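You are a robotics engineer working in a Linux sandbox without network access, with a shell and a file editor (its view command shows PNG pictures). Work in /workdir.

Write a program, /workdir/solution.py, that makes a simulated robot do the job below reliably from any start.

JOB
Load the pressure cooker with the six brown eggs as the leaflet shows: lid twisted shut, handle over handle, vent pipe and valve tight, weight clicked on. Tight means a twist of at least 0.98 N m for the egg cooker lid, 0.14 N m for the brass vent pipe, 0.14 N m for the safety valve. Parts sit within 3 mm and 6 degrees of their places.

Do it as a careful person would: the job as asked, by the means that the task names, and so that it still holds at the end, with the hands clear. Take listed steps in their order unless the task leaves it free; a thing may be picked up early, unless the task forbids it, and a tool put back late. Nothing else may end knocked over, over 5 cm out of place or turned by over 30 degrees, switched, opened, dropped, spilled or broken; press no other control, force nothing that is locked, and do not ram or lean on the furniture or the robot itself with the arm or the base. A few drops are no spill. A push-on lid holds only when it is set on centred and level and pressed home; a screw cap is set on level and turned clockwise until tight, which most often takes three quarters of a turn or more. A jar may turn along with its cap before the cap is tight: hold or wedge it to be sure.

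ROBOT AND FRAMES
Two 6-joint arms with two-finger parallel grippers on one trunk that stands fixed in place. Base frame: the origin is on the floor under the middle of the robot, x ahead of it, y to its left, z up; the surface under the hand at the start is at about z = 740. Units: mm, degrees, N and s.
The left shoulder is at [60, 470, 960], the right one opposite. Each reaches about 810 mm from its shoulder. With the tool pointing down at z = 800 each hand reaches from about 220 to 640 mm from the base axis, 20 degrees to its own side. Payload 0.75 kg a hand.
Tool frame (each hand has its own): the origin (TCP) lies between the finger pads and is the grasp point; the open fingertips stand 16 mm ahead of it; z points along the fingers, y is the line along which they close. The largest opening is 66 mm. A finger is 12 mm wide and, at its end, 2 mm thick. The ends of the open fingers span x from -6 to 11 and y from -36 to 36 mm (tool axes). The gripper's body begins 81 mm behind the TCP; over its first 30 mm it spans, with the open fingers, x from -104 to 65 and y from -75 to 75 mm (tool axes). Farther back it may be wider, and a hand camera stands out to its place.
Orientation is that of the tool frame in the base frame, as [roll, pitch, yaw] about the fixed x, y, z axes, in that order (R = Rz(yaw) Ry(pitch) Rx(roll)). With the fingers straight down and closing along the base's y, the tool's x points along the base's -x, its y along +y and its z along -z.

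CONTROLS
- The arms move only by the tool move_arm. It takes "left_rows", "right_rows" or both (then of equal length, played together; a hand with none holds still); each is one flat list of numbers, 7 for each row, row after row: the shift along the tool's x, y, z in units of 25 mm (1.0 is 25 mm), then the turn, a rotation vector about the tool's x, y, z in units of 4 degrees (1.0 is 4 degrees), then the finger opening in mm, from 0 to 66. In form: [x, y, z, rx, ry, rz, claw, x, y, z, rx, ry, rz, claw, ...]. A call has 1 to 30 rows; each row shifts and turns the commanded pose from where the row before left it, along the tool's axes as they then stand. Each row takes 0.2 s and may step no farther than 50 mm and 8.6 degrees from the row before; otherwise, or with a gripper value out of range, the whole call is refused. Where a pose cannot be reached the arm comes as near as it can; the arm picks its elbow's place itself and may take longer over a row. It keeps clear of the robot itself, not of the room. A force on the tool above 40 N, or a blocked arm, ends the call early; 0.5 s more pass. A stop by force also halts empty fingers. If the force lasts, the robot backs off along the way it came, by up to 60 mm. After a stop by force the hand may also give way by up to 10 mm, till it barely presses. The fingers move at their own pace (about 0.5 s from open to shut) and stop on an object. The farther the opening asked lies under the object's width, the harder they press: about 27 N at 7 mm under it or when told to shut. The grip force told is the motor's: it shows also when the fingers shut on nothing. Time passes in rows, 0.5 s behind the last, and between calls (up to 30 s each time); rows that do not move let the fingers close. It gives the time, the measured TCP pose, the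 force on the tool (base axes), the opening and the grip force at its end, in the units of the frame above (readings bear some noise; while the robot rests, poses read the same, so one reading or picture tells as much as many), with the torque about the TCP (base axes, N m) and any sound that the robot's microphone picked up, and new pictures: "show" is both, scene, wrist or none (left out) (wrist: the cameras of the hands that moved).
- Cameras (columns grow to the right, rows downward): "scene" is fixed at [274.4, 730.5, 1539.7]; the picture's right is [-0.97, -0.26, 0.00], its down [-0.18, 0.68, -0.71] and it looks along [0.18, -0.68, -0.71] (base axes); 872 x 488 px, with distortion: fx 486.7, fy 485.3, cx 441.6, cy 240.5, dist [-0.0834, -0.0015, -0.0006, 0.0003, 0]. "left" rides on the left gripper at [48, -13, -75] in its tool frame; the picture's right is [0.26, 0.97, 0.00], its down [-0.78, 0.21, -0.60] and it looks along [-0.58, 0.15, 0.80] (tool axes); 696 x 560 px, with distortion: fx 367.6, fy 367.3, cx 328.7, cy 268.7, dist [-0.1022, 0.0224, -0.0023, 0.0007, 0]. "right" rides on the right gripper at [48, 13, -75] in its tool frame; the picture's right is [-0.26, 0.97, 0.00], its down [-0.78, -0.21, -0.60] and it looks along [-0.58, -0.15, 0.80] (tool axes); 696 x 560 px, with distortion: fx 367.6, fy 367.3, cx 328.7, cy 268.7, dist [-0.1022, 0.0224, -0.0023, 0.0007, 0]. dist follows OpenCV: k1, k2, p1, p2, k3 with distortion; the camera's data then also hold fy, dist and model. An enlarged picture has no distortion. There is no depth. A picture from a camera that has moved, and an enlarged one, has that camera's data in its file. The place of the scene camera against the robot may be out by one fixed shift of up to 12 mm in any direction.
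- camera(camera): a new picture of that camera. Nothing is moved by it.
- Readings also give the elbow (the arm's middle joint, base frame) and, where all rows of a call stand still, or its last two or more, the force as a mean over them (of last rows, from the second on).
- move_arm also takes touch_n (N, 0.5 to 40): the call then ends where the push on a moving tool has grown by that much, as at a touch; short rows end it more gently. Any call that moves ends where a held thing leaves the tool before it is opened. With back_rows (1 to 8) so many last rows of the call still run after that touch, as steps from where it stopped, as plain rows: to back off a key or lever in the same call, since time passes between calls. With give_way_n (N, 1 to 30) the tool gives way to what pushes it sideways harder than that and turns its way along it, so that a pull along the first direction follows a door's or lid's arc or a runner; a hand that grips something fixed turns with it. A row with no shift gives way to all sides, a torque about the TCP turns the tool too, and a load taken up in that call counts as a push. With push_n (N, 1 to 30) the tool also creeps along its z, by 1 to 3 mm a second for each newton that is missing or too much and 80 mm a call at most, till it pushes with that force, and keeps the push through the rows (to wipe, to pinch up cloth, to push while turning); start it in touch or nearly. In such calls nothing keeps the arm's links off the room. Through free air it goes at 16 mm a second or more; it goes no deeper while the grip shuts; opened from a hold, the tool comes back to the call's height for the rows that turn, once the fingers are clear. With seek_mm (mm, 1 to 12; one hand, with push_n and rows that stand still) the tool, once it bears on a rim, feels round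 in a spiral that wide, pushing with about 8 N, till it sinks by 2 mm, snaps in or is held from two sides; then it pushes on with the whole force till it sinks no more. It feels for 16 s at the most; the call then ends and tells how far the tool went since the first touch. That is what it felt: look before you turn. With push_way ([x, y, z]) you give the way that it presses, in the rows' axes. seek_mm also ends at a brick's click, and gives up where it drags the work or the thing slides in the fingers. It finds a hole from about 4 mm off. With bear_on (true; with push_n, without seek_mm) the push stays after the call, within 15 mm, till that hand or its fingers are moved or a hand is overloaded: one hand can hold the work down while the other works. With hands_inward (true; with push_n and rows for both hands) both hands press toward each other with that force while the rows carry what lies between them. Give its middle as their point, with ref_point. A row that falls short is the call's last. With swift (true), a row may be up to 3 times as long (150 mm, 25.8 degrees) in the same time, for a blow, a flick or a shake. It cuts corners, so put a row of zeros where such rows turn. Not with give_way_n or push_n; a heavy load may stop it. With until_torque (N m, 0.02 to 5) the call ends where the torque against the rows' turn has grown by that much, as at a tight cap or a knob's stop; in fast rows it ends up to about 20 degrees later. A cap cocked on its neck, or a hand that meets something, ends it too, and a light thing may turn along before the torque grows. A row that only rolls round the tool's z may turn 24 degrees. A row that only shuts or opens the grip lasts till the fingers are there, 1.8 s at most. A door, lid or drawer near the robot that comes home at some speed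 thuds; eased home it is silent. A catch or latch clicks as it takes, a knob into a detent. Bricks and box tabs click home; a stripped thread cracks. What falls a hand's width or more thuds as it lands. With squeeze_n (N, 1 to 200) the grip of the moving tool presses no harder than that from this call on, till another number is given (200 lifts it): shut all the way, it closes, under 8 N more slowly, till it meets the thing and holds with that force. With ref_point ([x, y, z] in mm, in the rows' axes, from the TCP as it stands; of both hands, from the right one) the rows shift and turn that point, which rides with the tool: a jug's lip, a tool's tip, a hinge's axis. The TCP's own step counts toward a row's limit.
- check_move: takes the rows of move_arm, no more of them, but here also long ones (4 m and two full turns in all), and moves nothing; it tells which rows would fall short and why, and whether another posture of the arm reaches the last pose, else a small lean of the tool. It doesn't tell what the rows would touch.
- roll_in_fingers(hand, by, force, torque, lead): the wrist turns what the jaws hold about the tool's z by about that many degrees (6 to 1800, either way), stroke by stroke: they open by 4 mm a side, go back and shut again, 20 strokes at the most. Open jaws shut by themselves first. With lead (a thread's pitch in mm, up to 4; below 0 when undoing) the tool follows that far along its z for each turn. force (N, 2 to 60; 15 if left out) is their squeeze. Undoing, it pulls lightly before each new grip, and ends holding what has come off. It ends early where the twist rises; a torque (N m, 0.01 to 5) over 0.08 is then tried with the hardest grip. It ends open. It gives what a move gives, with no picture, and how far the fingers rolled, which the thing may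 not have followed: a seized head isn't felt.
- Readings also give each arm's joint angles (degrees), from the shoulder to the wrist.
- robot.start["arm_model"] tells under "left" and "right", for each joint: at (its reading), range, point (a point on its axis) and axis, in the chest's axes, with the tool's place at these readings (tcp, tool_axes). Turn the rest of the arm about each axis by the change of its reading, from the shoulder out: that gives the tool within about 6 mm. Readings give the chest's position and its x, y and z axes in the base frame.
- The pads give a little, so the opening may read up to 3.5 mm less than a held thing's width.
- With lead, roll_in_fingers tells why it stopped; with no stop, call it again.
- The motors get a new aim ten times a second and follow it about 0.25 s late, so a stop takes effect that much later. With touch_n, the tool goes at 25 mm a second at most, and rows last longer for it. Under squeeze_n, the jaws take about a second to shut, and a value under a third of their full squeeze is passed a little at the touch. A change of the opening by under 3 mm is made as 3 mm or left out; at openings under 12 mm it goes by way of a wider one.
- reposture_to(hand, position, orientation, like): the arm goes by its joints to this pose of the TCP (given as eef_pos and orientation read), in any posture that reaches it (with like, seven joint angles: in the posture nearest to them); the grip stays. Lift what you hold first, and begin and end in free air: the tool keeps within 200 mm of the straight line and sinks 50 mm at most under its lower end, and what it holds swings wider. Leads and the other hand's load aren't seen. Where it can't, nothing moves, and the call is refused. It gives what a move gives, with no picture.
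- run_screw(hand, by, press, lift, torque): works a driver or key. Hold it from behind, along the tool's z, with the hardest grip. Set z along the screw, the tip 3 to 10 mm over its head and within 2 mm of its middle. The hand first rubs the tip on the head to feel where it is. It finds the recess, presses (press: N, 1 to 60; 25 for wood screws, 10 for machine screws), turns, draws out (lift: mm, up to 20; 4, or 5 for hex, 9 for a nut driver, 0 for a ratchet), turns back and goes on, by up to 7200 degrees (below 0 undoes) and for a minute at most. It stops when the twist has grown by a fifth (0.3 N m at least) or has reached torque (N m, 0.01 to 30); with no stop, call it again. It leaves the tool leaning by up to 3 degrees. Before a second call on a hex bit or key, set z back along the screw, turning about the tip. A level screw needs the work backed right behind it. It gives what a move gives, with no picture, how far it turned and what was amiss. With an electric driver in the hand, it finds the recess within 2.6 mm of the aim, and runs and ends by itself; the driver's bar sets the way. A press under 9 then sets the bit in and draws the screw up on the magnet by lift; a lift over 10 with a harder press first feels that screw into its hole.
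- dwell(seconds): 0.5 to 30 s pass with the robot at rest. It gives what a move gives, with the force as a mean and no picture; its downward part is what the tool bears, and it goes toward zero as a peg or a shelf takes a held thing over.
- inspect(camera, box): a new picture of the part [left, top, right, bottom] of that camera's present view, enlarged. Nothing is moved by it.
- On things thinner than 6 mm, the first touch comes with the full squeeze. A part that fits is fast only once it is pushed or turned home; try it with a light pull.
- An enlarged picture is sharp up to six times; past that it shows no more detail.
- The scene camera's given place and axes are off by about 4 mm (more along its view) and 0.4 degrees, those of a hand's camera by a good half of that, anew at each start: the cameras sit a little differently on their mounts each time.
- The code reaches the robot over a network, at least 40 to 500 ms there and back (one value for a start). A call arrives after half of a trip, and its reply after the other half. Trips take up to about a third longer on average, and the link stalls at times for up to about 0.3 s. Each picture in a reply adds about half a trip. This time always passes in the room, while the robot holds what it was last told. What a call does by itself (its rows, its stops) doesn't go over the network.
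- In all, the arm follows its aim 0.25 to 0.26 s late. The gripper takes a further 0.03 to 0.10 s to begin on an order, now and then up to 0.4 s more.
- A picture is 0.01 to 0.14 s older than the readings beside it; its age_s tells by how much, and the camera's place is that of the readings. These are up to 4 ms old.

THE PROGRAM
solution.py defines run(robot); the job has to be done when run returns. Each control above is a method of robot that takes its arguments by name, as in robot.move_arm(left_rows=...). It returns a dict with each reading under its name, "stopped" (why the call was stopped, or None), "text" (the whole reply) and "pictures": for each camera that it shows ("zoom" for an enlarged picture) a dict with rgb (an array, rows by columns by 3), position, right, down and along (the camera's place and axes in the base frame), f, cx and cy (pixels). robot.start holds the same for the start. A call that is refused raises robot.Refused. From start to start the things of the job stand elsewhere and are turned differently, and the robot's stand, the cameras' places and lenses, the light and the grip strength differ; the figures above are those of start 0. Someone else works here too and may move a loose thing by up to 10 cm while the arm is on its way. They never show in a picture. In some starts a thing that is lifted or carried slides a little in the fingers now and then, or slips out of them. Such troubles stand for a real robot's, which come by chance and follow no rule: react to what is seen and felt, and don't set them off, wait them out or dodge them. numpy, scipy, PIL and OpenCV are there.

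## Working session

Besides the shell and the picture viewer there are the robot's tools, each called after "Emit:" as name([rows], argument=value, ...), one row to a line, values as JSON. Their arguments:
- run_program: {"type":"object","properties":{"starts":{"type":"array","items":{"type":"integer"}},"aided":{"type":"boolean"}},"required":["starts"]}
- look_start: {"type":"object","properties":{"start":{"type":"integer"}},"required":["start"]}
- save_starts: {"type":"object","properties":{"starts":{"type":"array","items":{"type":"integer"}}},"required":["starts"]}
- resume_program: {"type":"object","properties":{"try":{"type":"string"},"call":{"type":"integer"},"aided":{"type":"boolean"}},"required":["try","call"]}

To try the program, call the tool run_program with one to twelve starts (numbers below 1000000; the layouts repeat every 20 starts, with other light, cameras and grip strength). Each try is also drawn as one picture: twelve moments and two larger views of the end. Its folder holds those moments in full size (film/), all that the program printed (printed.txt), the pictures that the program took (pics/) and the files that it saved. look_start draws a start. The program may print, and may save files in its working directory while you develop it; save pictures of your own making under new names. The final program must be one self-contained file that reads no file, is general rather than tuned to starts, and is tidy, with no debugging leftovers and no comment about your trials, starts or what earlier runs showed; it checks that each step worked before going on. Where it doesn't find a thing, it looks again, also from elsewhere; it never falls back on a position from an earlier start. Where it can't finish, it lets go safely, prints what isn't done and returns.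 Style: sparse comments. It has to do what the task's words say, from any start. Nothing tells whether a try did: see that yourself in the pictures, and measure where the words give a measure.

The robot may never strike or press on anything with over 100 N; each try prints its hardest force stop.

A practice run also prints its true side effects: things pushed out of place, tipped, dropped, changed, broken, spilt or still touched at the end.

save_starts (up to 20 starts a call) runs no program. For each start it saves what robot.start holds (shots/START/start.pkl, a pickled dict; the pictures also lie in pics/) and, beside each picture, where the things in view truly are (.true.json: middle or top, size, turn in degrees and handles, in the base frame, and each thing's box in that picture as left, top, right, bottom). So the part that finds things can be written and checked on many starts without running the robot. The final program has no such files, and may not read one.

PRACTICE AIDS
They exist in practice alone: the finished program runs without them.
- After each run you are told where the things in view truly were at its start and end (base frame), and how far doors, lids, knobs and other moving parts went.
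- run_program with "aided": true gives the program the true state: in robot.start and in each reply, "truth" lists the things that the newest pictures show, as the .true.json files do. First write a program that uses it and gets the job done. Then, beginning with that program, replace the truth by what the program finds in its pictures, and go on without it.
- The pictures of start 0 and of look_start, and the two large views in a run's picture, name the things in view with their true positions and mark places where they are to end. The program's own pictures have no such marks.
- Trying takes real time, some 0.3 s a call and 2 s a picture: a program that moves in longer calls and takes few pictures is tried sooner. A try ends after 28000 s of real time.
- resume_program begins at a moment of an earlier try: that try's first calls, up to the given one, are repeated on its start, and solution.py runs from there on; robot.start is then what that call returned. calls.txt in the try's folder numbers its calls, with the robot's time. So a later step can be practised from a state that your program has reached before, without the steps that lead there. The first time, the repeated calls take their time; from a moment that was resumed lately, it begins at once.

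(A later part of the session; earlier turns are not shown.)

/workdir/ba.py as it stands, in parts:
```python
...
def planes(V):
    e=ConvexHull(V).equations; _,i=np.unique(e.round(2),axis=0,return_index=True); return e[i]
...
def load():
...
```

View /workdir/pics/m.png

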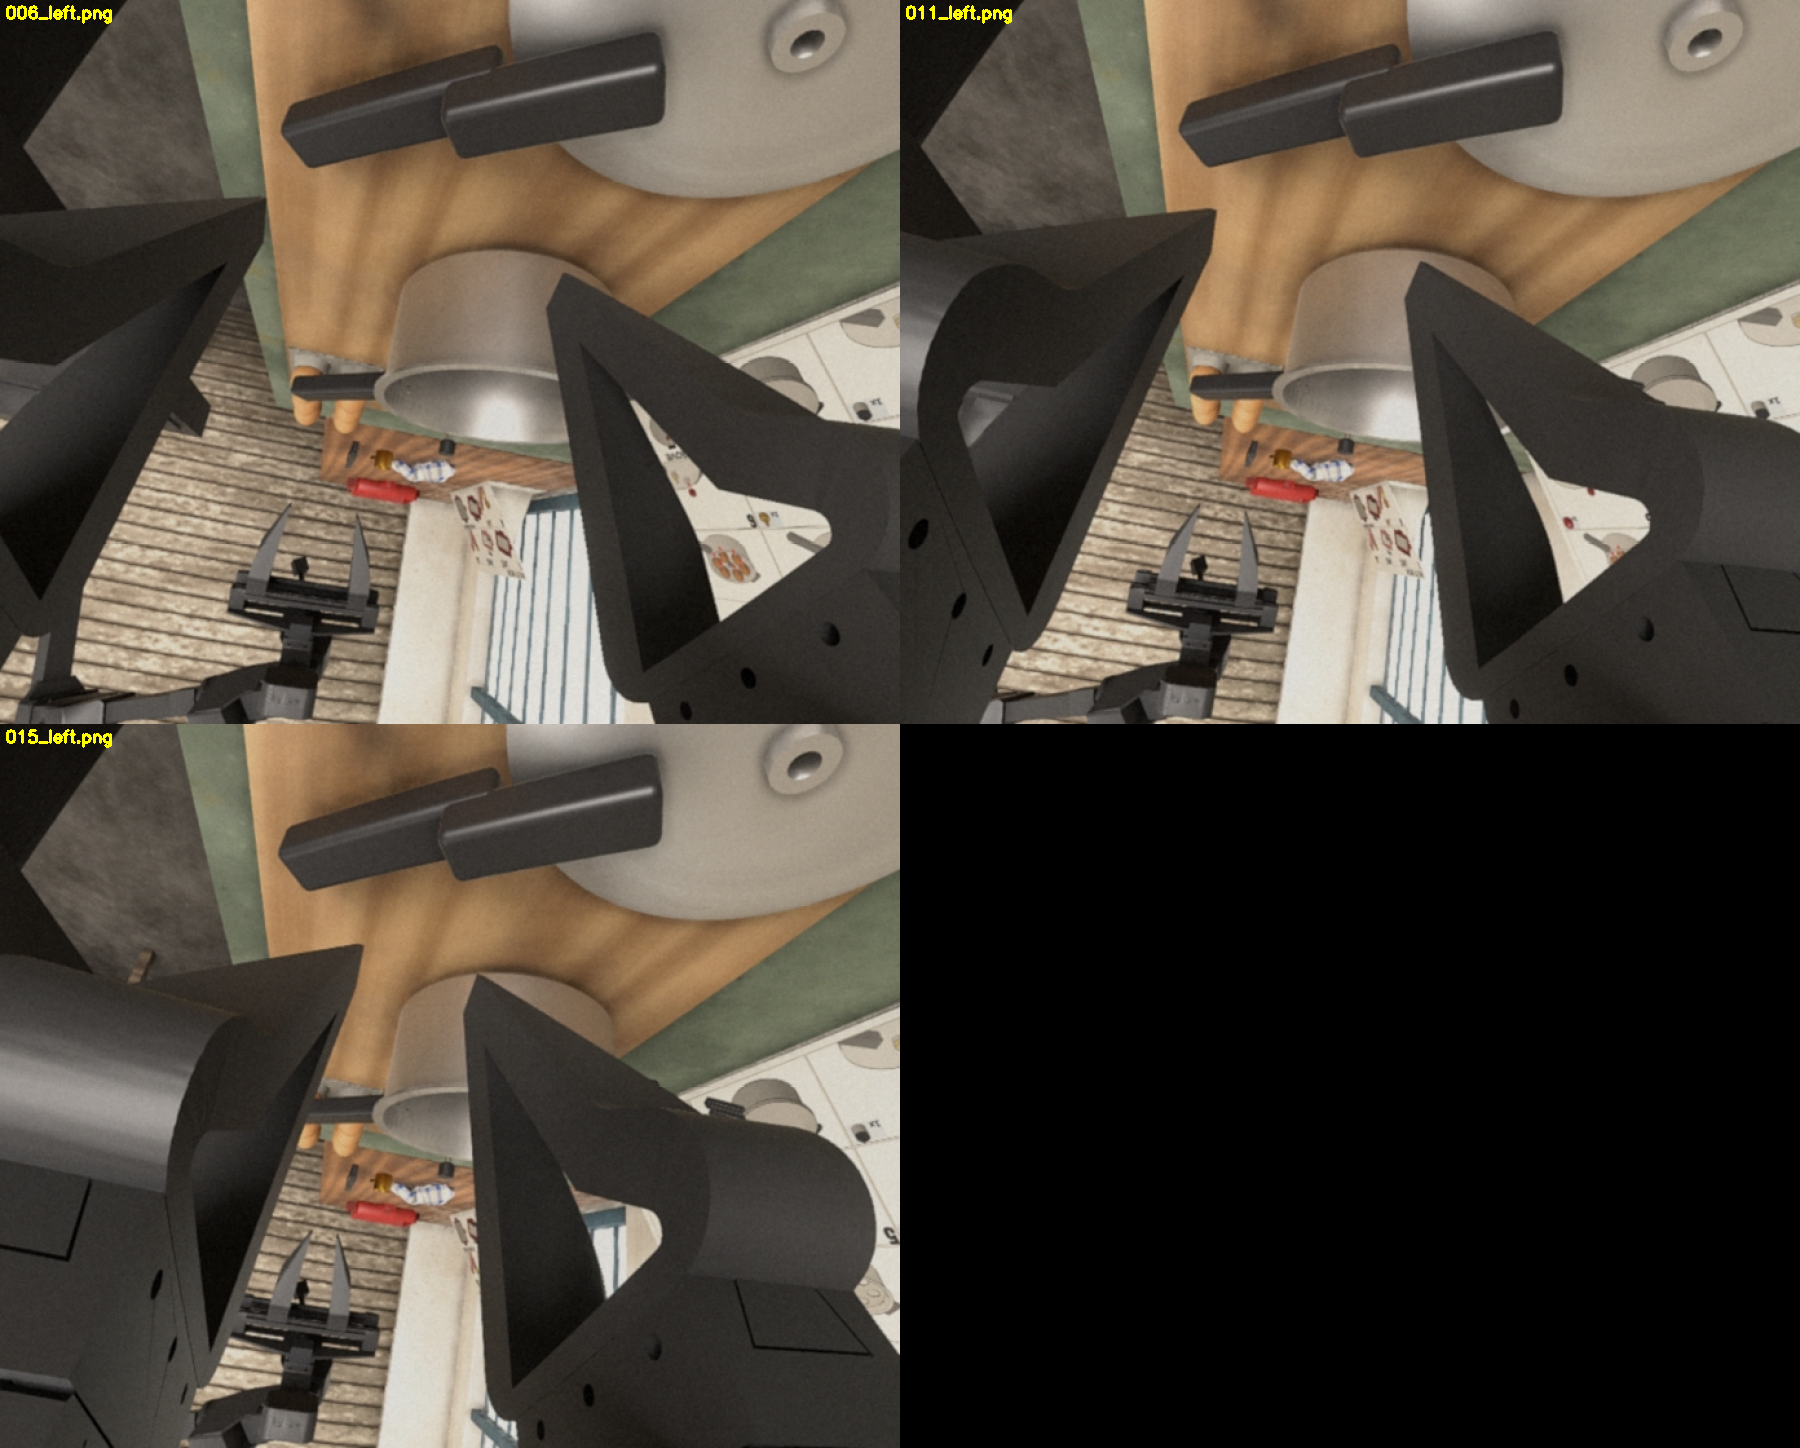

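```bash
cd /workdir; mkdir -p src; cat > src/a_base.py <<'E'
"""Load the pressure cooker: rack, six eggs, lid, vent pipe, safety valve, weight.

The hand cameras fit edge models of the parts. One Kalman filter holds the parts'
poses together with the arms' joint offsets and camera mounts. Units: mm, degrees.
"""
import cv2
import numpy as np
from scipy.spatial import ConvexHull
from scipy.spatial.transform import Rotation

UP = np.array([0.0, 0.0, 1.0])
BOARD = 752.0


class Trouble(Exception):
    """A step could not be finished."""


# ---------------------------------------------------------------- geometry

def rot(vector):
    return cv2.Rodrigues(np.radians(np.asarray(vector, float)))[0]


def frame(place=(0, 0, 0), axes=np.eye(3)):
    pose = np.eye(4)
    pose[:3, :3], pose[:3, 3] = axes, place
    return pose


def flat(place, yaw=0.0):
    return frame(place, rot(yaw * UP))


def down(place, yaw, lean=0.0):
    """Tool pointing down with its -x along yaw; lean swings the tip towards yaw."""
    return frame(place, rot(yaw * UP) @ rot([0, 180 - lean, 0]))


def moved(pose, shift):
    return frame(pose[:3, 3] + shift, pose[:3, :3])


def nudged(pose, twist):
    return frame(pose[:3, 3] + twist[:3], rot(twist[3:]) @ pose[:3, :3])


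def turned(pose, centre, vector):
    return frame(centre, rot(vector)) @ moved(pose, -np.asarray(centre))


def between(start, end):
    turn = Rotation.from_matrix(end[:3, :3] @ start[:3, :3].T).as_rotvec(degrees=True)
    return np.r_[end[:3, 3] - start[:3, 3], turn]


def apply(pose, points):
    return np.asarray(points, float) @ pose[:3, :3].T + pose[:3, 3]


def lever(offset):
    """Refers a twist to a point that lies `offset` farther on."""
    matrix = np.eye(6)
    matrix[:3, 3:] = np.radians(np.cross(np.eye(3), offset)).T
    return matrix


def both(axes):
    return np.kron(np.eye(2), axes)


def heading(angle):
    return np.array([np.cos(np.radians(angle)), np.sin(np.radians(angle)), 0.0])


def bearing(vector):
    return np.degrees(np.arctan2(vector[1], vector[0]))


def wrap(angle, period=360):
    return (angle + period / 2) % period - period / 2


def tilt(pose):
    return np.degrees(np.arccos(min(1.0, abs(pose[2, 2]))))


def span(vector):
    return float(np.hypot(vector[0], vector[1]))


inverse = np.linalg.inv
norm = np.linalg.norm


E
cat > src/b_shapes.py <<'E'
# ---------------------------------------------------------------- shapes

class Solid:
    """Convex piece of a part; `centred` pieces look the same at every yaw."""

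    def __init__(self, points, centred=False, drawn=True):
        self.points, self.centred, self.drawn = points, centred, drawn
        hull = ConvexHull(points)
        self.faces = hull.equations
        self.planes = self.faces[np.unique(self.faces.round(3), axis=0, return_index=True)[1]]
        face, corner = np.nonzero(hull.neighbors > np.arange(len(self.faces))[:, None])
        self.sides = face, hull.neighbors[face, corner]
        self.ends = [points[hull.simplices[face, (corner + k) % 3]] for k in (1, 2)]
        self.sharp = (self.faces[face, :3] * self.faces[self.sides[1], :3]).sum(1) < 0.55
        self.middle = (points.min(0) + points.max(0)) / 2
        self.radius = norm(points - self.middle, axis=1).max()

    def edges(self, eye):
        front = self.faces[:, :3] @ eye + self.faces[:, 3] > 0
        one, other = front[self.sides[0]], front[self.sides[1]]
        shown = ((one != other) | (self.sharp & one)) & self.drawn
        return self.ends[0][shown], self.ends[1][shown]

    def hides(self, eye, points):
        rays = points - eye
        near = norm(np.cross(rays, self.middle - eye), axis=1) < self.radius * norm(rays, axis=1)
        rate = rays[near] @ self.planes[:, :3].T + 1e-12
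        cross = -(self.planes[:, :3] @ eye + self.planes[:, 3] + 0.25) / rate
        near[near] = (np.where(rate < 0, cross, 0).max(1, initial=0)
                      < np.where(rate > 0, cross, 1).min(1, initial=1))
        return near

    def distance(self, points):
        return (points @ self.planes[:, :3].T + self.planes[:, 3]).max(1)


class Vessel(Solid):
    """A piece of the pot, whose inside shows through the mouth."""

    def hides(self, eye, points):
        mouth = points + (eye - points) * ((POT_TOP + 0.1 - points[:, 2]) / (eye[2] - points[:, 2]))[:, None]
        return super().hides(eye, points) & ((norm(mouth[:, :2], axis=1) > POT_MOUTH) | (eye[2] < POT_TOP))


class Wire:
    """An edge that hides nothing, such as the lip of a hole."""

    def __init__(self, points, centred=False, closed=True):
        self.centred = centred
        self.ends = (points, np.roll(points, -1, 0)) if closed else (points[:-1], points[1:])

    def edges(self, eye):
        return self.ends


def lathe(profile, sides=40, at=(0, 0, 0)):
    ring = np.array([heading(a) for a in np.arange(sides) * 360 / sides])
    return np.vstack([r * ring + z * UP + at for r, z in profile])


def bar(x0, x1, half_width, z0, z1, fillet=3.5):
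    middle = np.array([x0 + x1, 0, z0 + z1]) / 2
    half = np.array([(x1 - x0) / 2, half_width, (z1 - z0) / 2]) - fillet
    octant = np.array([heading(a) * np.cos(b) + UP * np.sin(b)
                       for a in (0, 30, 60, 90) for b in np.radians([0, 30, 60])] + [UP])
    return np.vstack([middle + np.array([x, y, z]) * (half + fillet * octant)
                      for x in (1, -1) for y in (1, -1) for z in (1, -1)])


POT_TOP, POT_MOUTH = 100.0, 93.0
PLATE, HOLE_RING, KNOB_TOP = 18.0, 58.0, 90.0
LID_SEAT, BOSS_TOP, VALVE_BOSS = 90.0, 37.0, np.array([-58.5, 0, 0])
EGG_RISE = np.linspace(-1.45, 1.45, 21)

# Origins lie on each part's axis: at the foot, but at the egg's middle and under
# the collars of pipe and valve. Handles point along x.
POT = [Vessel(lathe([(101.7, POT_TOP), (101.7, 97)], 96), True),
       Wire(lathe([(POT_MOUTH, POT_TOP + 0.3)], 96), True),
       Vessel(lathe([(94.5, 98), (94.5, 5), (93, 1.5), (90, 0)], 96), True),
       Solid(bar(95, 225, 14, 67, 83)), Solid(bar(-125.5, -93, 28, 77.5, 87))]
RACK = [Solid(lathe([(88, PLATE), (88, PLATE - 2)], 96), True),
        Solid(lathe([(8.7, KNOB_TOP), (10.2, 89.3), (10.8, 87.7), (10.8, 73)]), True),
        Solid(lathe([(4, PLATE), (4, 73)], 12), True, drawn=False),
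        *[Wire(lathe([(16.7, PLATE + 0.1)], at=HOLE_RING * heading(a))) for a in range(0, 360, 60)]]
LID = [Solid(lathe([(108, 0), (108, 11.4), (90, 19.5), (60, 27), (30, 30)], 96), True),
       Solid(lathe([(11, 28), (11, BOSS_TOP)]), True), Wire(lathe([(5.1, BOSS_TOP + 0.1)]), True),
       Solid(lathe([(12, 24), (12, BOSS_TOP)], at=VALVE_BOSS)),
       Wire(lathe([(5.9, BOSS_TOP + 0.1)], at=VALVE_BOSS)),
       Solid(bar(49, 129, 13.3, 30, 53)), Solid(bar(108, 225, 14, 14, 36))]
EGG = [Solid(lathe(zip(21.5 * np.cos(EGG_RISE) * (1 - 0.07 * np.sin(EGG_RISE)), 28 * np.sin(EGG_RISE)), 32), True)]
PIPE = [Solid(lathe([(12, 0), (12, 12)]), True), Solid(lathe([(3.8, 12), (3.8, 32.5), (2.5, 34)], 24), True)]
VALVE = [Solid(lathe([(13.8, 0), (13.8, 14)], 6)), Solid(lathe([(4, 14), (4, 16)], 24), True)]
WEIGHT = [Solid(lathe([(13.8, 0), (13.8, 28), (12.5, 33), (9, 36)]), True)]

# One finger, with y counted outwards from the opening: its outline as the hand's
# camera sees it, and the pieces that block the view.
FINGER_EDGES = np.array([(14, 14, -10), (8, 0, 18), (-1.5, 0, 18), (-20, 6, -32)], float)
FINGER_BULK = [np.array([(8, 0, 18), (-1.5, 0, 18), (-28, 8, -52), (-20, 60, -60), (24, 8, -50), (14, 15, -12)], float),
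               np.array([(x, y, z) for x, z in ((10, -12), (22, -25), (24, -45), (-20, -45), (-5, -15))
                         for y in (17, 60)], float)]


def on_finger(points, side, gap):
    return (points + [0, gap / 2, 0]) * [1, side, 1]


def hand_points(gap):
    """Points that outline the gripper, for keeping it clear of things."""
    finger = np.array([(x * wide + 2, y * thick, z) for z, wide, thick in
                       ((17, 5, 2), (0, 11, 9), (-15, 16, 16), (-35, 22, 23), (-55, 27, 28), (-75, 27, 30))
                       for x in (-1, 1) for y in (0.3, 1)])
    rail = [(x, y, -81) for x in (-25, 25) for y in range(-75, 76, 25)]
    cameras = [(x, y, -78) for x in (-104, -78, -52, 45, 65) for y in (-28, 0, 28)]
    return np.vstack([on_finger(finger, 1, gap), on_finger(finger, -1, gap), rail, cameras])


def outline(shape, eye, spacing):
    """Points, tangents and pieces of the edges seen from `eye`, `spacing` radians apart."""
    ends = [piece.edges(eye) for piece in shape]
    owner = np.concatenate([np.full(len(a), k) for k, (a, _) in enumerate(ends)])
    start, end = (np.vstack(e) for e in zip(*ends))
    along, rays = end - start, (start + end) / 2 - eye
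    lengths = norm(np.cross(along, rays), axis=1) / (rays ** 2).sum(1) + 1e-12
    total = np.r_[0, np.cumsum(lengths)]
    marks = np.arange(0, total[-1], min(spacing, total[-1] / 70))
    edge = np.minimum(np.searchsorted(total, marks, 'right') - 1, len(lengths) - 1)
    points = start[edge] + along[edge] * ((marks - total[edge]) / lengths[edge])[:, None]
    shown = np.ones(len(points), bool)
    for k, piece in enumerate(shape):
        if isinstance(piece, Solid):
            shown &= ~piece.hides(eye, points) | (owner[edge] == k)
    edge = edge[shown]
    return points[shown], along[edge] / norm(along[edge], axis=1)[:, None], owner[edge]


E
cat > src/c_picture.py <<'E'
# ---------------------------------------------------------------- pictures

class Picture:
    """An undistorted hand-camera picture with its edges. Points are in camera axes."""

    PAD, BINS = 50, 12

    def __init__(self, data, blockers):
        height, width = data['rgb'].shape[:2]
        lens = np.array([[data['f'], 0, data['cx']], [0, data.get('fy', data['f']), data['cy']], [0, 0, 1]])
        self.focal, self.centre = data['f'], lens[:2, 2] + self.PAD
        self.size = np.array([width, height]) + 2 * self.PAD
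        ideal = np.array([[self.focal, 0, self.centre[0]], [0, self.focal, self.centre[1]], [0, 0, 1]])
        u, v = cv2.initUndistortRectifyMap(lens, np.array(data.get('dist', np.zeros(5)), float), None,
                                           ideal, tuple(self.size), cv2.CV_32FC1)
        self.rgb = cv2.remap(np.ascontiguousarray(data['rgb'], np.uint8), u, v, cv2.INTER_CUBIC,
                             borderMode=cv2.BORDER_REPLICATE)
        self.inside = (u > 3) & (v > 3) & (u < width - 4) & (v < height - 4)
        self.inside[[0, -1]] = self.inside[:, [0, -1]] = False
        blocked = np.zeros(u.shape, np.uint8)
        for points in blockers:
            cv2.fillConvexPoly(blocked, cv2.convexHull(self.pixels(points).astype(np.int32)), 1)
        self.open = self.inside & (cv2.dilate(blocked, np.ones((11, 11), np.uint8)) == 0)

        smooth = cv2.GaussianBlur(self.rgb.astype(np.float32), (0, 0), 0.8)
        self.tone = 100 * np.log(smooth + 0.3 * smooth[self.open].mean())
        soft = cv2.GaussianBlur(self.tone, (0, 0), 0.7)
        dx, dy = cv2.Sobel(soft, -1, 1, 0) / 8, cv2.Sobel(soft, -1, 0, 1) / 8
        xx, yy, xy = (dx * dx).sum(2), (dy * dy).sum(2), (dx * dy).sum(2)
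        strength = np.sqrt((xx + yy + np.hypot(xx - yy, 2 * xy)) / 2)
        angle = np.arctan2(2 * xy, xx - yy) / 2
        self.faint = max(1.3, 2.2 * np.percentile(strength[self.open], 35))
        slopes = [(40 * strength * part(angle)).astype(np.int16) for part in (np.cos, np.sin)]
        edges = cv2.Canny(*slopes, 40 * self.faint, 70 * self.faint, L2gradient=True) > 0
        self.apart = np.array([
            cv2.distanceTransform(np.uint8(~edges | (np.abs(wrap(np.degrees(angle) - k * 180 / self.BINS, 180)) > 17)),
                                  cv2.DIST_L2, 3) for k in range(self.BINS)])

    def pixels(self, points):
        return np.clip(points[..., :2] / np.maximum(points[..., 2:], 1) * self.focal + self.centre, -4000, 4000)

    def cells(self, pixels):
        column, row = np.moveaxis(np.clip(np.rint(pixels).astype(int), 0, self.size - 1), -1, 0)
        return row, column

    def shows(self, points):
        return self.open[self.cells(self.pixels(points))] & (points[..., 2] > 15)

    def normals(self, points, tangents):
        along = self.pixels(points + 0.1 * tangents) - self.pixels(points)
        return along[:, ::-1] * [1, -1] / (norm(along, axis=1)[:, None] + 1e-9)

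    def closeness(self, points, normals, reach):
        """1 on an edge that runs the same way, 0 from `reach` pixels off, nan where unseen."""
        bins = np.rint(np.arctan2(normals[:, 1], normals[:, 0]) / np.pi * self.BINS).astype(int) % self.BINS
        cells = self.cells(self.pixels(points))
        return np.where(self.open[cells], np.maximum(0, 1 - self.apart[(bins, *cells)] / reach), np.nan)

    def offsets(self, points, normals, reach):
        """Distance along each normal to the likeliest edge, nan where there is none."""
        steps = np.arange(-reach - 1, reach + 1.1, 0.5)
        line = self.pixels(points)[:, None] + normals[:, None] * steps[:, None]
        aside = normals[:, None, ::-1] * [1, -1]
        profile = sum(cv2.remap(self.tone, (line + k * aside).astype(np.float32), None, cv2.INTER_LINEAR)
                      for k in (-1.5, 0, 1.5)) / 3
        slope = norm(profile[:, 2:] - profile[:, :-2], axis=2)
        before, here, after, steps = slope[:, :-2], slope[:, 1:-1], slope[:, 2:], steps[2:-2]
        merit = ((here >= before) & (here > after) & (here > self.faint)) * np.minimum(here, 6 * self.faint)
        merit = merit * np.exp(-(steps / reach) ** 2)
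        best = np.arange(len(points)), merit.argmax(1)
        bend = np.minimum(before[best] - 2 * here[best] + after[best], -1e-6)
        return np.where(merit[best] > 0, steps[best[1]] + (before[best] - after[best]) / bend / 4, np.nan)

    def colour(self, points):
        points = points[self.shows(points)]
        return np.median(self.rgb[self.cells(self.pixels(points))], axis=0) if len(points) else None


E
cat > src/e_arm.py <<'E'
# ---------------------------------------------------------------- arms

class Arm:
    """Moves the true tool pose: allows for joint offsets, sag and the joints' dead band."""

    JOINTS = [0, 1, 3, 4, 5, 6]
    BAND = np.array([0.27, 0.7, 0.5, 0.17, 0.1, 0.34])
    NOISE = np.array([0.55] * 3 + [0.12] * 3)

    def __init__(self, robot, side, world):
        self.robot, self.side, self.world = robot, side, world
        start, model = robot.start, robot.start['arm_model'][side]
        chest = frame(start['chest position'], np.array(start['chest axes']).T)
        self.zero, self.limits, points, axes = (np.array(model[key], float)[self.JOINTS]
                                                for key in ('at', 'range', 'point', 'axis'))
        self.points = apply(chest, points)
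        self.axes = axes @ chest[:3, :3].T / norm(axes, axis=1)[:, None]
        self.tool = chest @ frame(model['tcp'], Rotation.from_matrix(np.array(model['tool_axes']).T).as_matrix())
        self.shoulder = self.points[1]
        self.hand = np.sign(self.shoulder[1])
        self.read(start)
        camera = start['pictures'][side]
        view = Rotation.from_matrix(np.array([camera['right'], camera['down'], camera['along']]).T).as_matrix()
        self.mount = inverse(self.reading) @ frame(camera['position'], view)
        self.offset = world.add([1.2, 1.2, 1.2, 2.5, 1.5, 2.0])
        self.flex = world.add([0.8] * 3 + [0.15] * 3)
        self.seat = world.add([2.5] * 3 + [0.3] * 3)
        self.seen_from = self.q
        self.opening, self.load = 66.0, None
        self.drift = np.r_[0, -0.5, 0, -0.5, 0, 0, self.BAND]
        self.drift_cover = np.diag(np.r_[np.full(6, 0.4), 0.25 * self.BAND] ** 2)
        self.command, self.slack = self.reading, np.zeros(6)

    def forward(self, q):
        """Tool pose and Jacobian."""
        chain, axes, points = np.eye(4), np.empty((6, 3)), np.empty((6, 3))
        for j in range(6):
            axes[j], points[j] = chain[:3, :3] @ self.axes[j], apply(chain, self.points[j])
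            turn = rot(self.axes[j] * (q[j] - self.zero[j]))
            chain = chain @ frame(self.points[j] - turn @ self.points[j], turn)
        pose = chain @ self.tool
        return pose, np.vstack([np.radians(np.cross(axes, pose[:3, 3] - points)).T, axes.T])

    def solve(self, pose, q):
        for _ in range(30):
            reached, jacobian = self.forward(q)
            error = between(reached, pose)
            if np.abs(error).max() < 0.02:
                return q
            step = np.linalg.solve(jacobian.T @ jacobian + 1e-4 * np.eye(6), jacobian.T @ error)
            q = q + step * min(1, 25 / np.abs(step).max())
        return None

    def posture(self, pose, margin=0.0):
        """Joint readings that put the true tool at `pose` with the elbow up, or None."""
        wrist = apply(pose, [0, 0, -200]) - self.shoulder
        if not 200 < norm(wrist) < 600 - margin:
            return None
        pose = nudged(pose, -self.world.state[self.flex])
        outward = bearing(wrist)
        seed = np.array([-self.hand * outward, 20, 90, 0, 70, self.hand * wrap(bearing(-pose[:3, 0]) - outward)])
        seed[5] *= self.hand * np.sign(self.axes[5] @ self.tool[:3, 2]) * -1
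        q = self.solve(pose, seed)
        if q is None:
            return None
        q = wrap(q - self.world.state[self.offset])
        inside = np.all((q > self.limits[:, 0] + 3) & (q < self.limits[:, 1] - 3))
        return q if inside and q[2] > 15 and q[4] > 15 and abs(q[3]) < 80 else None

    def read(self, reply):
        key = self.side + '_'
        axes = Rotation.from_euler('xyz', reply[key + 'orientation'], degrees=True).as_matrix()
        self.reading = frame(reply[key + 'eef_pos'], axes)
        joints = np.array(reply[key + 'joint angles'], float)[self.JOINTS]
        refined = self.solve(self.reading, joints)
        self.q = joints if refined is None or np.abs(refined - joints).max() > 1 else refined
        self.gap, self.force = reply[key + 'finger_gap'], np.array(reply[key + 'force'])
        self.moment, self.reply = np.array(reply[key + 'moment']), reply

    def linked(self):
        """True tool pose, and how it depends on the filter's state."""
        state = self.world.state
        pose, jacobian = self.forward(self.q + state[self.offset])
        link = np.zeros((6, len(state)))
        link[:, self.offset], link[:, self.flex] = jacobian, np.eye(6)
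        return nudged(pose, state[self.flex]), link

    @property
    def pose(self):
        return self.linked()[0]

    @property
    def place(self):
        return self.pose[:3, 3]

    def camera_seat(self):
        return nudged(self.mount, self.world.state[self.seat])

    def learn(self, command, travel):
        """Updates sag and dead band from how far the joints stopped short of their command."""
        back = inverse(self.forward(self.q)[1])
        field = np.minimum(travel / 120 + 0.03, 3) * np.array([1.3] * 3 + [0.2] * 3) ** 2
        self.drift_cover[:6, :6] += back * field @ back.T
        link = np.hstack([np.eye(6), np.diag(self.slack)])
        noise = back * self.NOISE ** 2 @ back.T + np.diag((self.BAND * (np.abs(self.slack) < 1)) ** 2)
        gain = self.drift_cover @ link.T @ inverse(link @ self.drift_cover @ link.T + noise)
        self.drift += gain @ (command - self.q - link @ self.drift)
        self.drift_cover -= gain @ link @ self.drift_cover

    def resync(self):
        """After the robot has set its own aim, carry on from the reached pose."""
        self.command, self.slack = self.reading, np.zeros(6)
        self.loosen(0.5)

    def loosen(self, degrees):
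        self.drift_cover[:6, :6] += np.diag((degrees * np.array([0.4, 1, 1, 1, 1, 1])) ** 2)

    def send(self, poses, **options):
        """Plays commanded poses. True if the call ran through."""
        for first in range(0, len(poses), 30):
            rows, last = [], self.command
            for pose in poses[first:first + 30]:
                step = both(last[:3, :3].T) @ between(last, pose)
                rows += [*(step[:3] / 25), *(step[3:] / 4), self.opening]
                last = pose
            reply = self.robot.move_arm(**{self.side + '_rows': [float(v) for v in rows]}, **options)
            self.command = last
            self.read(reply)
            if reply['stopped'] or 'out of reach' in reply['text']:
                self.resync()
                return False
        return True

    def follow(self, path, touching=False, **options):
        """Takes the joints along `path`. In free air the result corrects later moves."""
        poses, last, start = [self.command], self.q, self.reading
        for q in path:
            self.slack = np.clip(self.slack + (q - last) / 0.12, -1, 1)
            command = q + self.drift[:6] + self.drift[6:] * self.slack
            pose, last = self.forward(command)[0], q
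            step = between(poses[-1], pose)
            parts = int(max(norm(step[:3]) / 48, norm(step[3:]) / 8.3)) + 1
            poses += [nudged(poses[-1], step * k / parts) for k in range(1, parts)] + [pose]
        through = self.send(poses[1:], **options)
        if through and not touching:
            way = between(start, self.reading)
            self.learn(command, norm(way[:3]) + 2 * norm(way[3:]))
        return through

    def go(self, pose, speed=36.0, **options):
        """Moves the true tool in a straight line to `pose`, `speed` mm a row at most."""
        goal = self.posture(pose)
        if goal is None:
            raise Trouble(f'the {self.side} hand cannot reach {pose[:3, 3].round()}')
        start, end = self.forward(self.q)[0], self.forward(goal)[0]
        via = [self.forward(self.q + (goal - self.q) * t)[0] for t in np.linspace(0, 1, 5)]
        turn = sum(norm(between(a, b)[3:]) for a, b in zip(via, via[1:]))
        count = int(1.25 * max(norm(end[:3, 3] - start[:3, 3]) / speed, turn / min(7.5, speed / 3))) + 1
        path = []
        for t in np.arange(1, count + 1) / count:
            t -= 0.04 * np.sin(2 * np.pi * t)
            q = self.q + (goal - self.q) * t
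            on_line = self.solve(frame(start[:3, 3] * (1 - t) + end[:3, 3] * t, self.forward(q)[0][:3, :3]), q)
            path.append(q if on_line is None else on_line)
        return self.follow(path, **options)

    def settle(self, pose, within=1.2, speed=36.0):
        for _ in range(4):
            self.go(pose, speed)
            error = between(self.pose, pose)
            if norm(error[:3]) < within and norm(error[3:]) < within / 2:
                break

    def fingers(self, opening, rows=1, **options):
        self.opening = float(opening)
        self.send([self.command] * rows, **options)


E
cat > src/d_world.py <<'E'
# ---------------------------------------------------------------- the estimate

class Thing:
    """A part with its estimated pose: in the base frame, or in the hand that holds it."""

    def __init__(self, world, name, shape, rest=0.0, period=0, looks=None):
        self.world, self.name, self.shape, self.rest = world, name, shape, rest
        self.period, self.looks = period, looks
        self.slot = world.add(np.ones(6))
        self.base, self.holder, self.shown = None, None, True
        self.solids = [piece for piece in shape if isinstance(piece, Solid)]
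        world.things.append(self)

    def put(self, pose, shift, turn, rise=0.4, lean=0.2, holder=None):
        self.base, self.holder = pose, holder
        self.world.reset(self.slot, [shift, shift, rise, lean, lean, turn])

    @property
    def local(self):
        return nudged(self.base, self.world.state[self.slot])

    @property
    def pose(self):
        return self.holder.pose @ self.local if self.holder else self.local

    @property
    def place(self):
        return self.pose[:3, 3]

    @property
    def yaw(self):
        return bearing(self.pose[:3, 0])


class World:
    """Kalman filter over the arms' errors and the things' poses, fed by edge fits."""

    SPACING = 7

    def __init__(self):
        self.state, self.cover, self.things = np.zeros(0), np.zeros((0, 0)), []
        self.scatter = self.add(np.ones(6))

    def add(self, deviations):
        slot = slice(len(self.state), len(self.state) + 6)
        self.state, self.cover = np.pad(self.state, (0, 6)), np.pad(self.cover, (0, 6))
        self.reset(slot, deviations)
        return slot

    def reset(self, slot, deviations, keep=0.0):
        self.state[slot] *= keep
        self.cover[slot] *= keep
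        self.cover[:, slot] *= keep
        self.loosen(slot, np.sqrt(1 - keep ** 2) * np.array(deviations, float))

    def loosen(self, slot, deviations):
        self.cover[slot, slot] += np.diag(np.array(deviations, float) ** 2)

    def present(self):
        return [thing for thing in self.things if thing.base is not None and thing.shown]

    def relative(self, arm, thing):
        """Pose of the thing in the camera, and how its twist depends on the state."""
        hand, hand_link = arm.linked()
        seat, link = arm.camera_seat(), np.zeros((6, len(self.state)))
        link[:, thing.slot] = np.eye(6)
        in_hand = thing.local
        if thing.holder is not arm:
            link = both(hand[:3, :3].T) @ (link - lever(in_hand[:3, 3] - hand[:3, 3]) @ hand_link)
            in_hand = inverse(hand) @ in_hand
        link[:, arm.seat] = -lever(in_hand[:3, 3] - seat[:3, 3])
        link = both(seat[:3, :3].T) @ link
        link[:, self.scatter] = np.eye(6)
        return nudged(inverse(seat) @ in_hand, self.state[self.scatter]), link

    def edges(self, arm, thing, picture):
        """The thing's edge points that nothing else hides, in its own axes."""
        eye, pose = (arm.pose @ arm.camera_seat())[:3, 3], thing.pose
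        points, tangents, owner = outline(thing.shape, apply(inverse(pose), eye), self.SPACING / picture.focal)
        shown = np.ones(len(points), bool)
        for other in self.present():
            if other is not thing:
                back = inverse(other.pose)
                there, eye_there = apply(back @ pose, points), apply(back, eye)
                for solid in other.solids:
                    shown &= ~solid.hides(eye_there, there)
        return points[shown], tangents[shown], owner[shown]

    def fit(self, arm, thing, picture, guess=np.zeros(6), reaches=(6, 4, 3, 2, 2)):
        """Fits the thing's edges. Returns (share that match, surprise, state, cover), changing nothing."""
        self.reset(self.scatter, [0.3] * 3 + [0.25] * 3)
        prior, result = self.state.copy(), (0.0, 0.0, None, None)
        self.state[thing.slot] += guess
        for step, reach in enumerate(reaches):
            pose, link = self.relative(arm, thing)
            if step % 2 == 0:
                points, tangents, owner = self.edges(arm, thing, picture)
            seen = apply(pose, points)
            shown = picture.shows(seen) if thing.solids else picture.inside[picture.cells(picture.pixels(seen))]
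            if shown.sum() < 20:
                break
            seen = seen[shown]
            normals = picture.normals(seen, tangents[shown] @ pose[:3, :3].T)
            offsets = picture.offsets(seen, normals, reach)
            weights = np.nan_to_num(1 / (1 + (offsets / (0.4 + reach / 4)) ** 2) ** 2)
            slope = np.c_[normals, -(normals * seen[:, :2]).sum(1) / seen[:, 2]] * picture.focal / seen[:, 2:]
            slope = np.c_[slope, np.radians(np.cross(seen - pose[:3, 3], slope))]
            information = slope.T * weights @ slope
            pull = slope.T @ (weights * np.nan_to_num(offsets)) + information @ link @ (self.state - prior)
            spread = link @ self.cover @ link.T
            blend = inverse(np.eye(6) + information @ spread)
            gain = self.cover @ link.T @ blend
            self.state = prior + gain @ pull
        else:
            match = np.abs(offsets) < 1.3
            if thing.solids:
                match &= picture.closeness(seen, normals, 4) > 0
            surprise = blend @ pull @ spread @ blend @ pull
            self.last = seen, match, owner[shown]
            result = match.sum() / (len(match) + 8), surprise, self.state, self.cover - gain @ information @ link @ self.cover
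        self.state = prior
        return result

    def guesses(self, arm, thing, picture, around, reach, turn, count):
        """Poses near `around` where the thing's outline lies best on the picture's edges."""
        camera = arm.pose @ arm.camera_seat()
        view = inverse(camera)

        def rate(pose, shifts, turns, centred):
            points, tangents, owner = outline(thing.shape, apply(inverse(pose), camera[:3, 3]), 10 / picture.focal)
            if centred:
                keep = np.array([piece.centred for piece in thing.shape])[owner]
                keep |= keep.sum() < 25
                points, tangents = points[keep][::1 + keep.sum() // 120], tangents[keep][::1 + keep.sum() // 120]
            rates = []
            for angle in turns:
                seen_pose = view @ pose @ flat([0, 0, 0], angle)
                seen = apply(seen_pose, points)
                near = picture.closeness(seen + (shifts @ view[:3, :3].T)[:, None],
                                         picture.normals(seen, tangents @ seen_pose[:3, :3].T), 4.5)
                rates.append(np.nansum(near, 1) / (0.85 * np.isfinite(near).sum(1) + 0.15 * len(points) + 3))
            return np.array(rates)

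        def grid(half, step):
            line = np.arange(-(half // step), half // step + 1) * step
            return np.stack([*np.meshgrid(line, line), np.zeros((len(line),) * 2)], -1).reshape(-1, 3)

        found, tile = [], min(reach, 45)
        for block in grid(reach + tile - 1, 2 * tile):
            pose = moved(around, block)
            seen = apply(view, pose[:3, 3])
            if reach > tile and (seen[2] < 40 or span(seen) > 1.4 * seen[2] or norm(seen) > 700):
                continue
            shifts = grid(tile, min(tile, 2.5 * norm(seen) / picture.focal))
            rates = rate(pose, shifts, [0], turn > 4)[0]
            for _ in range(min(count, 2)):
                best = shifts[rates.argmax()]
                found.append((rates.max(), moved(pose, best)))
                rates[norm(shifts - best, axis=1) < 8] = 0
        found = sorted(found, key=lambda item: -item[0])[:2 * count]
        if thing.period and turn > 1:
            turn, fine = min(turn, thing.period / 2), np.arange(-10, 10.1, 1.25)
            fine, shifts = fine[np.abs(fine) <= turn], grid(2, 2)
            for k, (_, pose) in enumerate(found):
                options = []
                for angle in np.arange(-((turn + 9) // 20), (turn + 9) // 20 + 1) * 20:
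                    rates = rate(pose @ flat([0, 0, 0], angle), shifts, fine, False)
                    i, j = np.unravel_index(rates.argmax(), rates.shape)
                    options.append((rates.max(), moved(pose, shifts[j]) @ flat([0, 0, 0], angle + fine[i])))
                found[k] = max(options, key=lambda item: item[0])
        return sorted(found, key=lambda item: -item[0])[:count]

E
cat > build.py <<'E'
import glob,sys
open('/workdir/core.py','w').write(''.join(open(f).read() for f in sorted(glob.glob('/workdir/src/*.py'))))
E
python3 build.py; cat > t7.py <<'E'
from core import *
import pickle,time
np.set_printoptions(suppress=True,precision=2,linewidth=200)
class Rb: start=pickle.load(open('shots/0/start.pkl','rb'))
W=World()
for side in ('left','right'):
    a=Arm(Rb,side,W); print(a.q,a.mount.round(2),np.sign(a.axes[5]@a.tool[:3,2]))
    t=time.time()
    for yaw in (-150,-90,0,90,150):
        P=down([450,a.hand*200,900],yaw,10); q=a.posture(P); print(yaw,q, None if q is None else between(a.forward(q)[0],P))
    print(time.time()-t)
print(down([0,0,0],0,10).round(2))
E
python3 t7.py
```

```text
[ 61.08  21.91  57.     0.03 102.36  60.81] [[  0.26  -0.78  -0.58  47.24]
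 [  0.97   0.21   0.15 -12.02]
 [  0.    -0.6    0.8  -75.25]
 [  0.     0.     0.     1.  ]] -1.0
-150 [  31.07   30.68   76.9     8.92   77.41 -121.32] [ 0.01 -0.01  0.   -0.    0.   -0.  ]
-90 [ 31.14  24.24  87.7    9.55  63.19 -62.88] [ 0.   -0.   -0.01  0.    0.   -0.  ]
0 [37.24 22.59 90.38 -6.98 59.24 40.33] [ 0.01  0.   -0.01  0.    0.    0.  ]
90 [ 38.02  31.59  75.34  -7.97  79.33 129.85] [ 0. -0.  0.  0.  0.  0.]
150 None None
0.0049054622650146484
[ 49.79   5.55  71.85  -0.01 103.78  49.46] [[ -0.26  -0.78  -0.58  48.74]
 [  0.97  -0.2   -0.15  12.58]
 [  0.    -0.6    0.8  -74.42]
 [  0.     0.     0.     1.  ]] 1.0
-150 None None
-90 [ 37.99  31.53  75.47  -7.96  79.28 129.88] [ 0.  0.  0. -0.  0. -0.]
0 [37.22 22.54 90.49 -6.99 59.21 40.36] [ 0.01 -0.   -0.01 -0.    0.   -0.  ]
90 [ 31.12  24.18  87.82   9.55  63.14 -62.87] [ 0.    0.   -0.01 -0.    0.    0.  ]
150 [  31.04   30.61   77.04    8.92   77.36 -121.31] [0.01 0.01 0.   0.   0.   0.  ]
0.004542350769042969
[[-0.98  0.    0.17  0.  ]
 [ 0.    1.    0.    0.  ]
 [-0.17  0.   -0.98  0.  ]
 [ 0.    0.    0.    1.  ]]
```

```bash
cd /workdir && ls && wc -l src/*.py
```

```text
__pycache__
ba.pkl
ba.py
ba2.pkl
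ba2.py
build.py
core.py
dev.py
geo.py
mont.py
pics
runs
shots
solution.py
src
start0
t1.py
t2.py
t3.py
t4.py
t5.py
t6.py
t7.py
   95 src/a_base.py
  135 src/b_shapes.py
   78 src/c_picture.py
  172 src/d_world.py
  178 src/e_arm.py
  658 total
```

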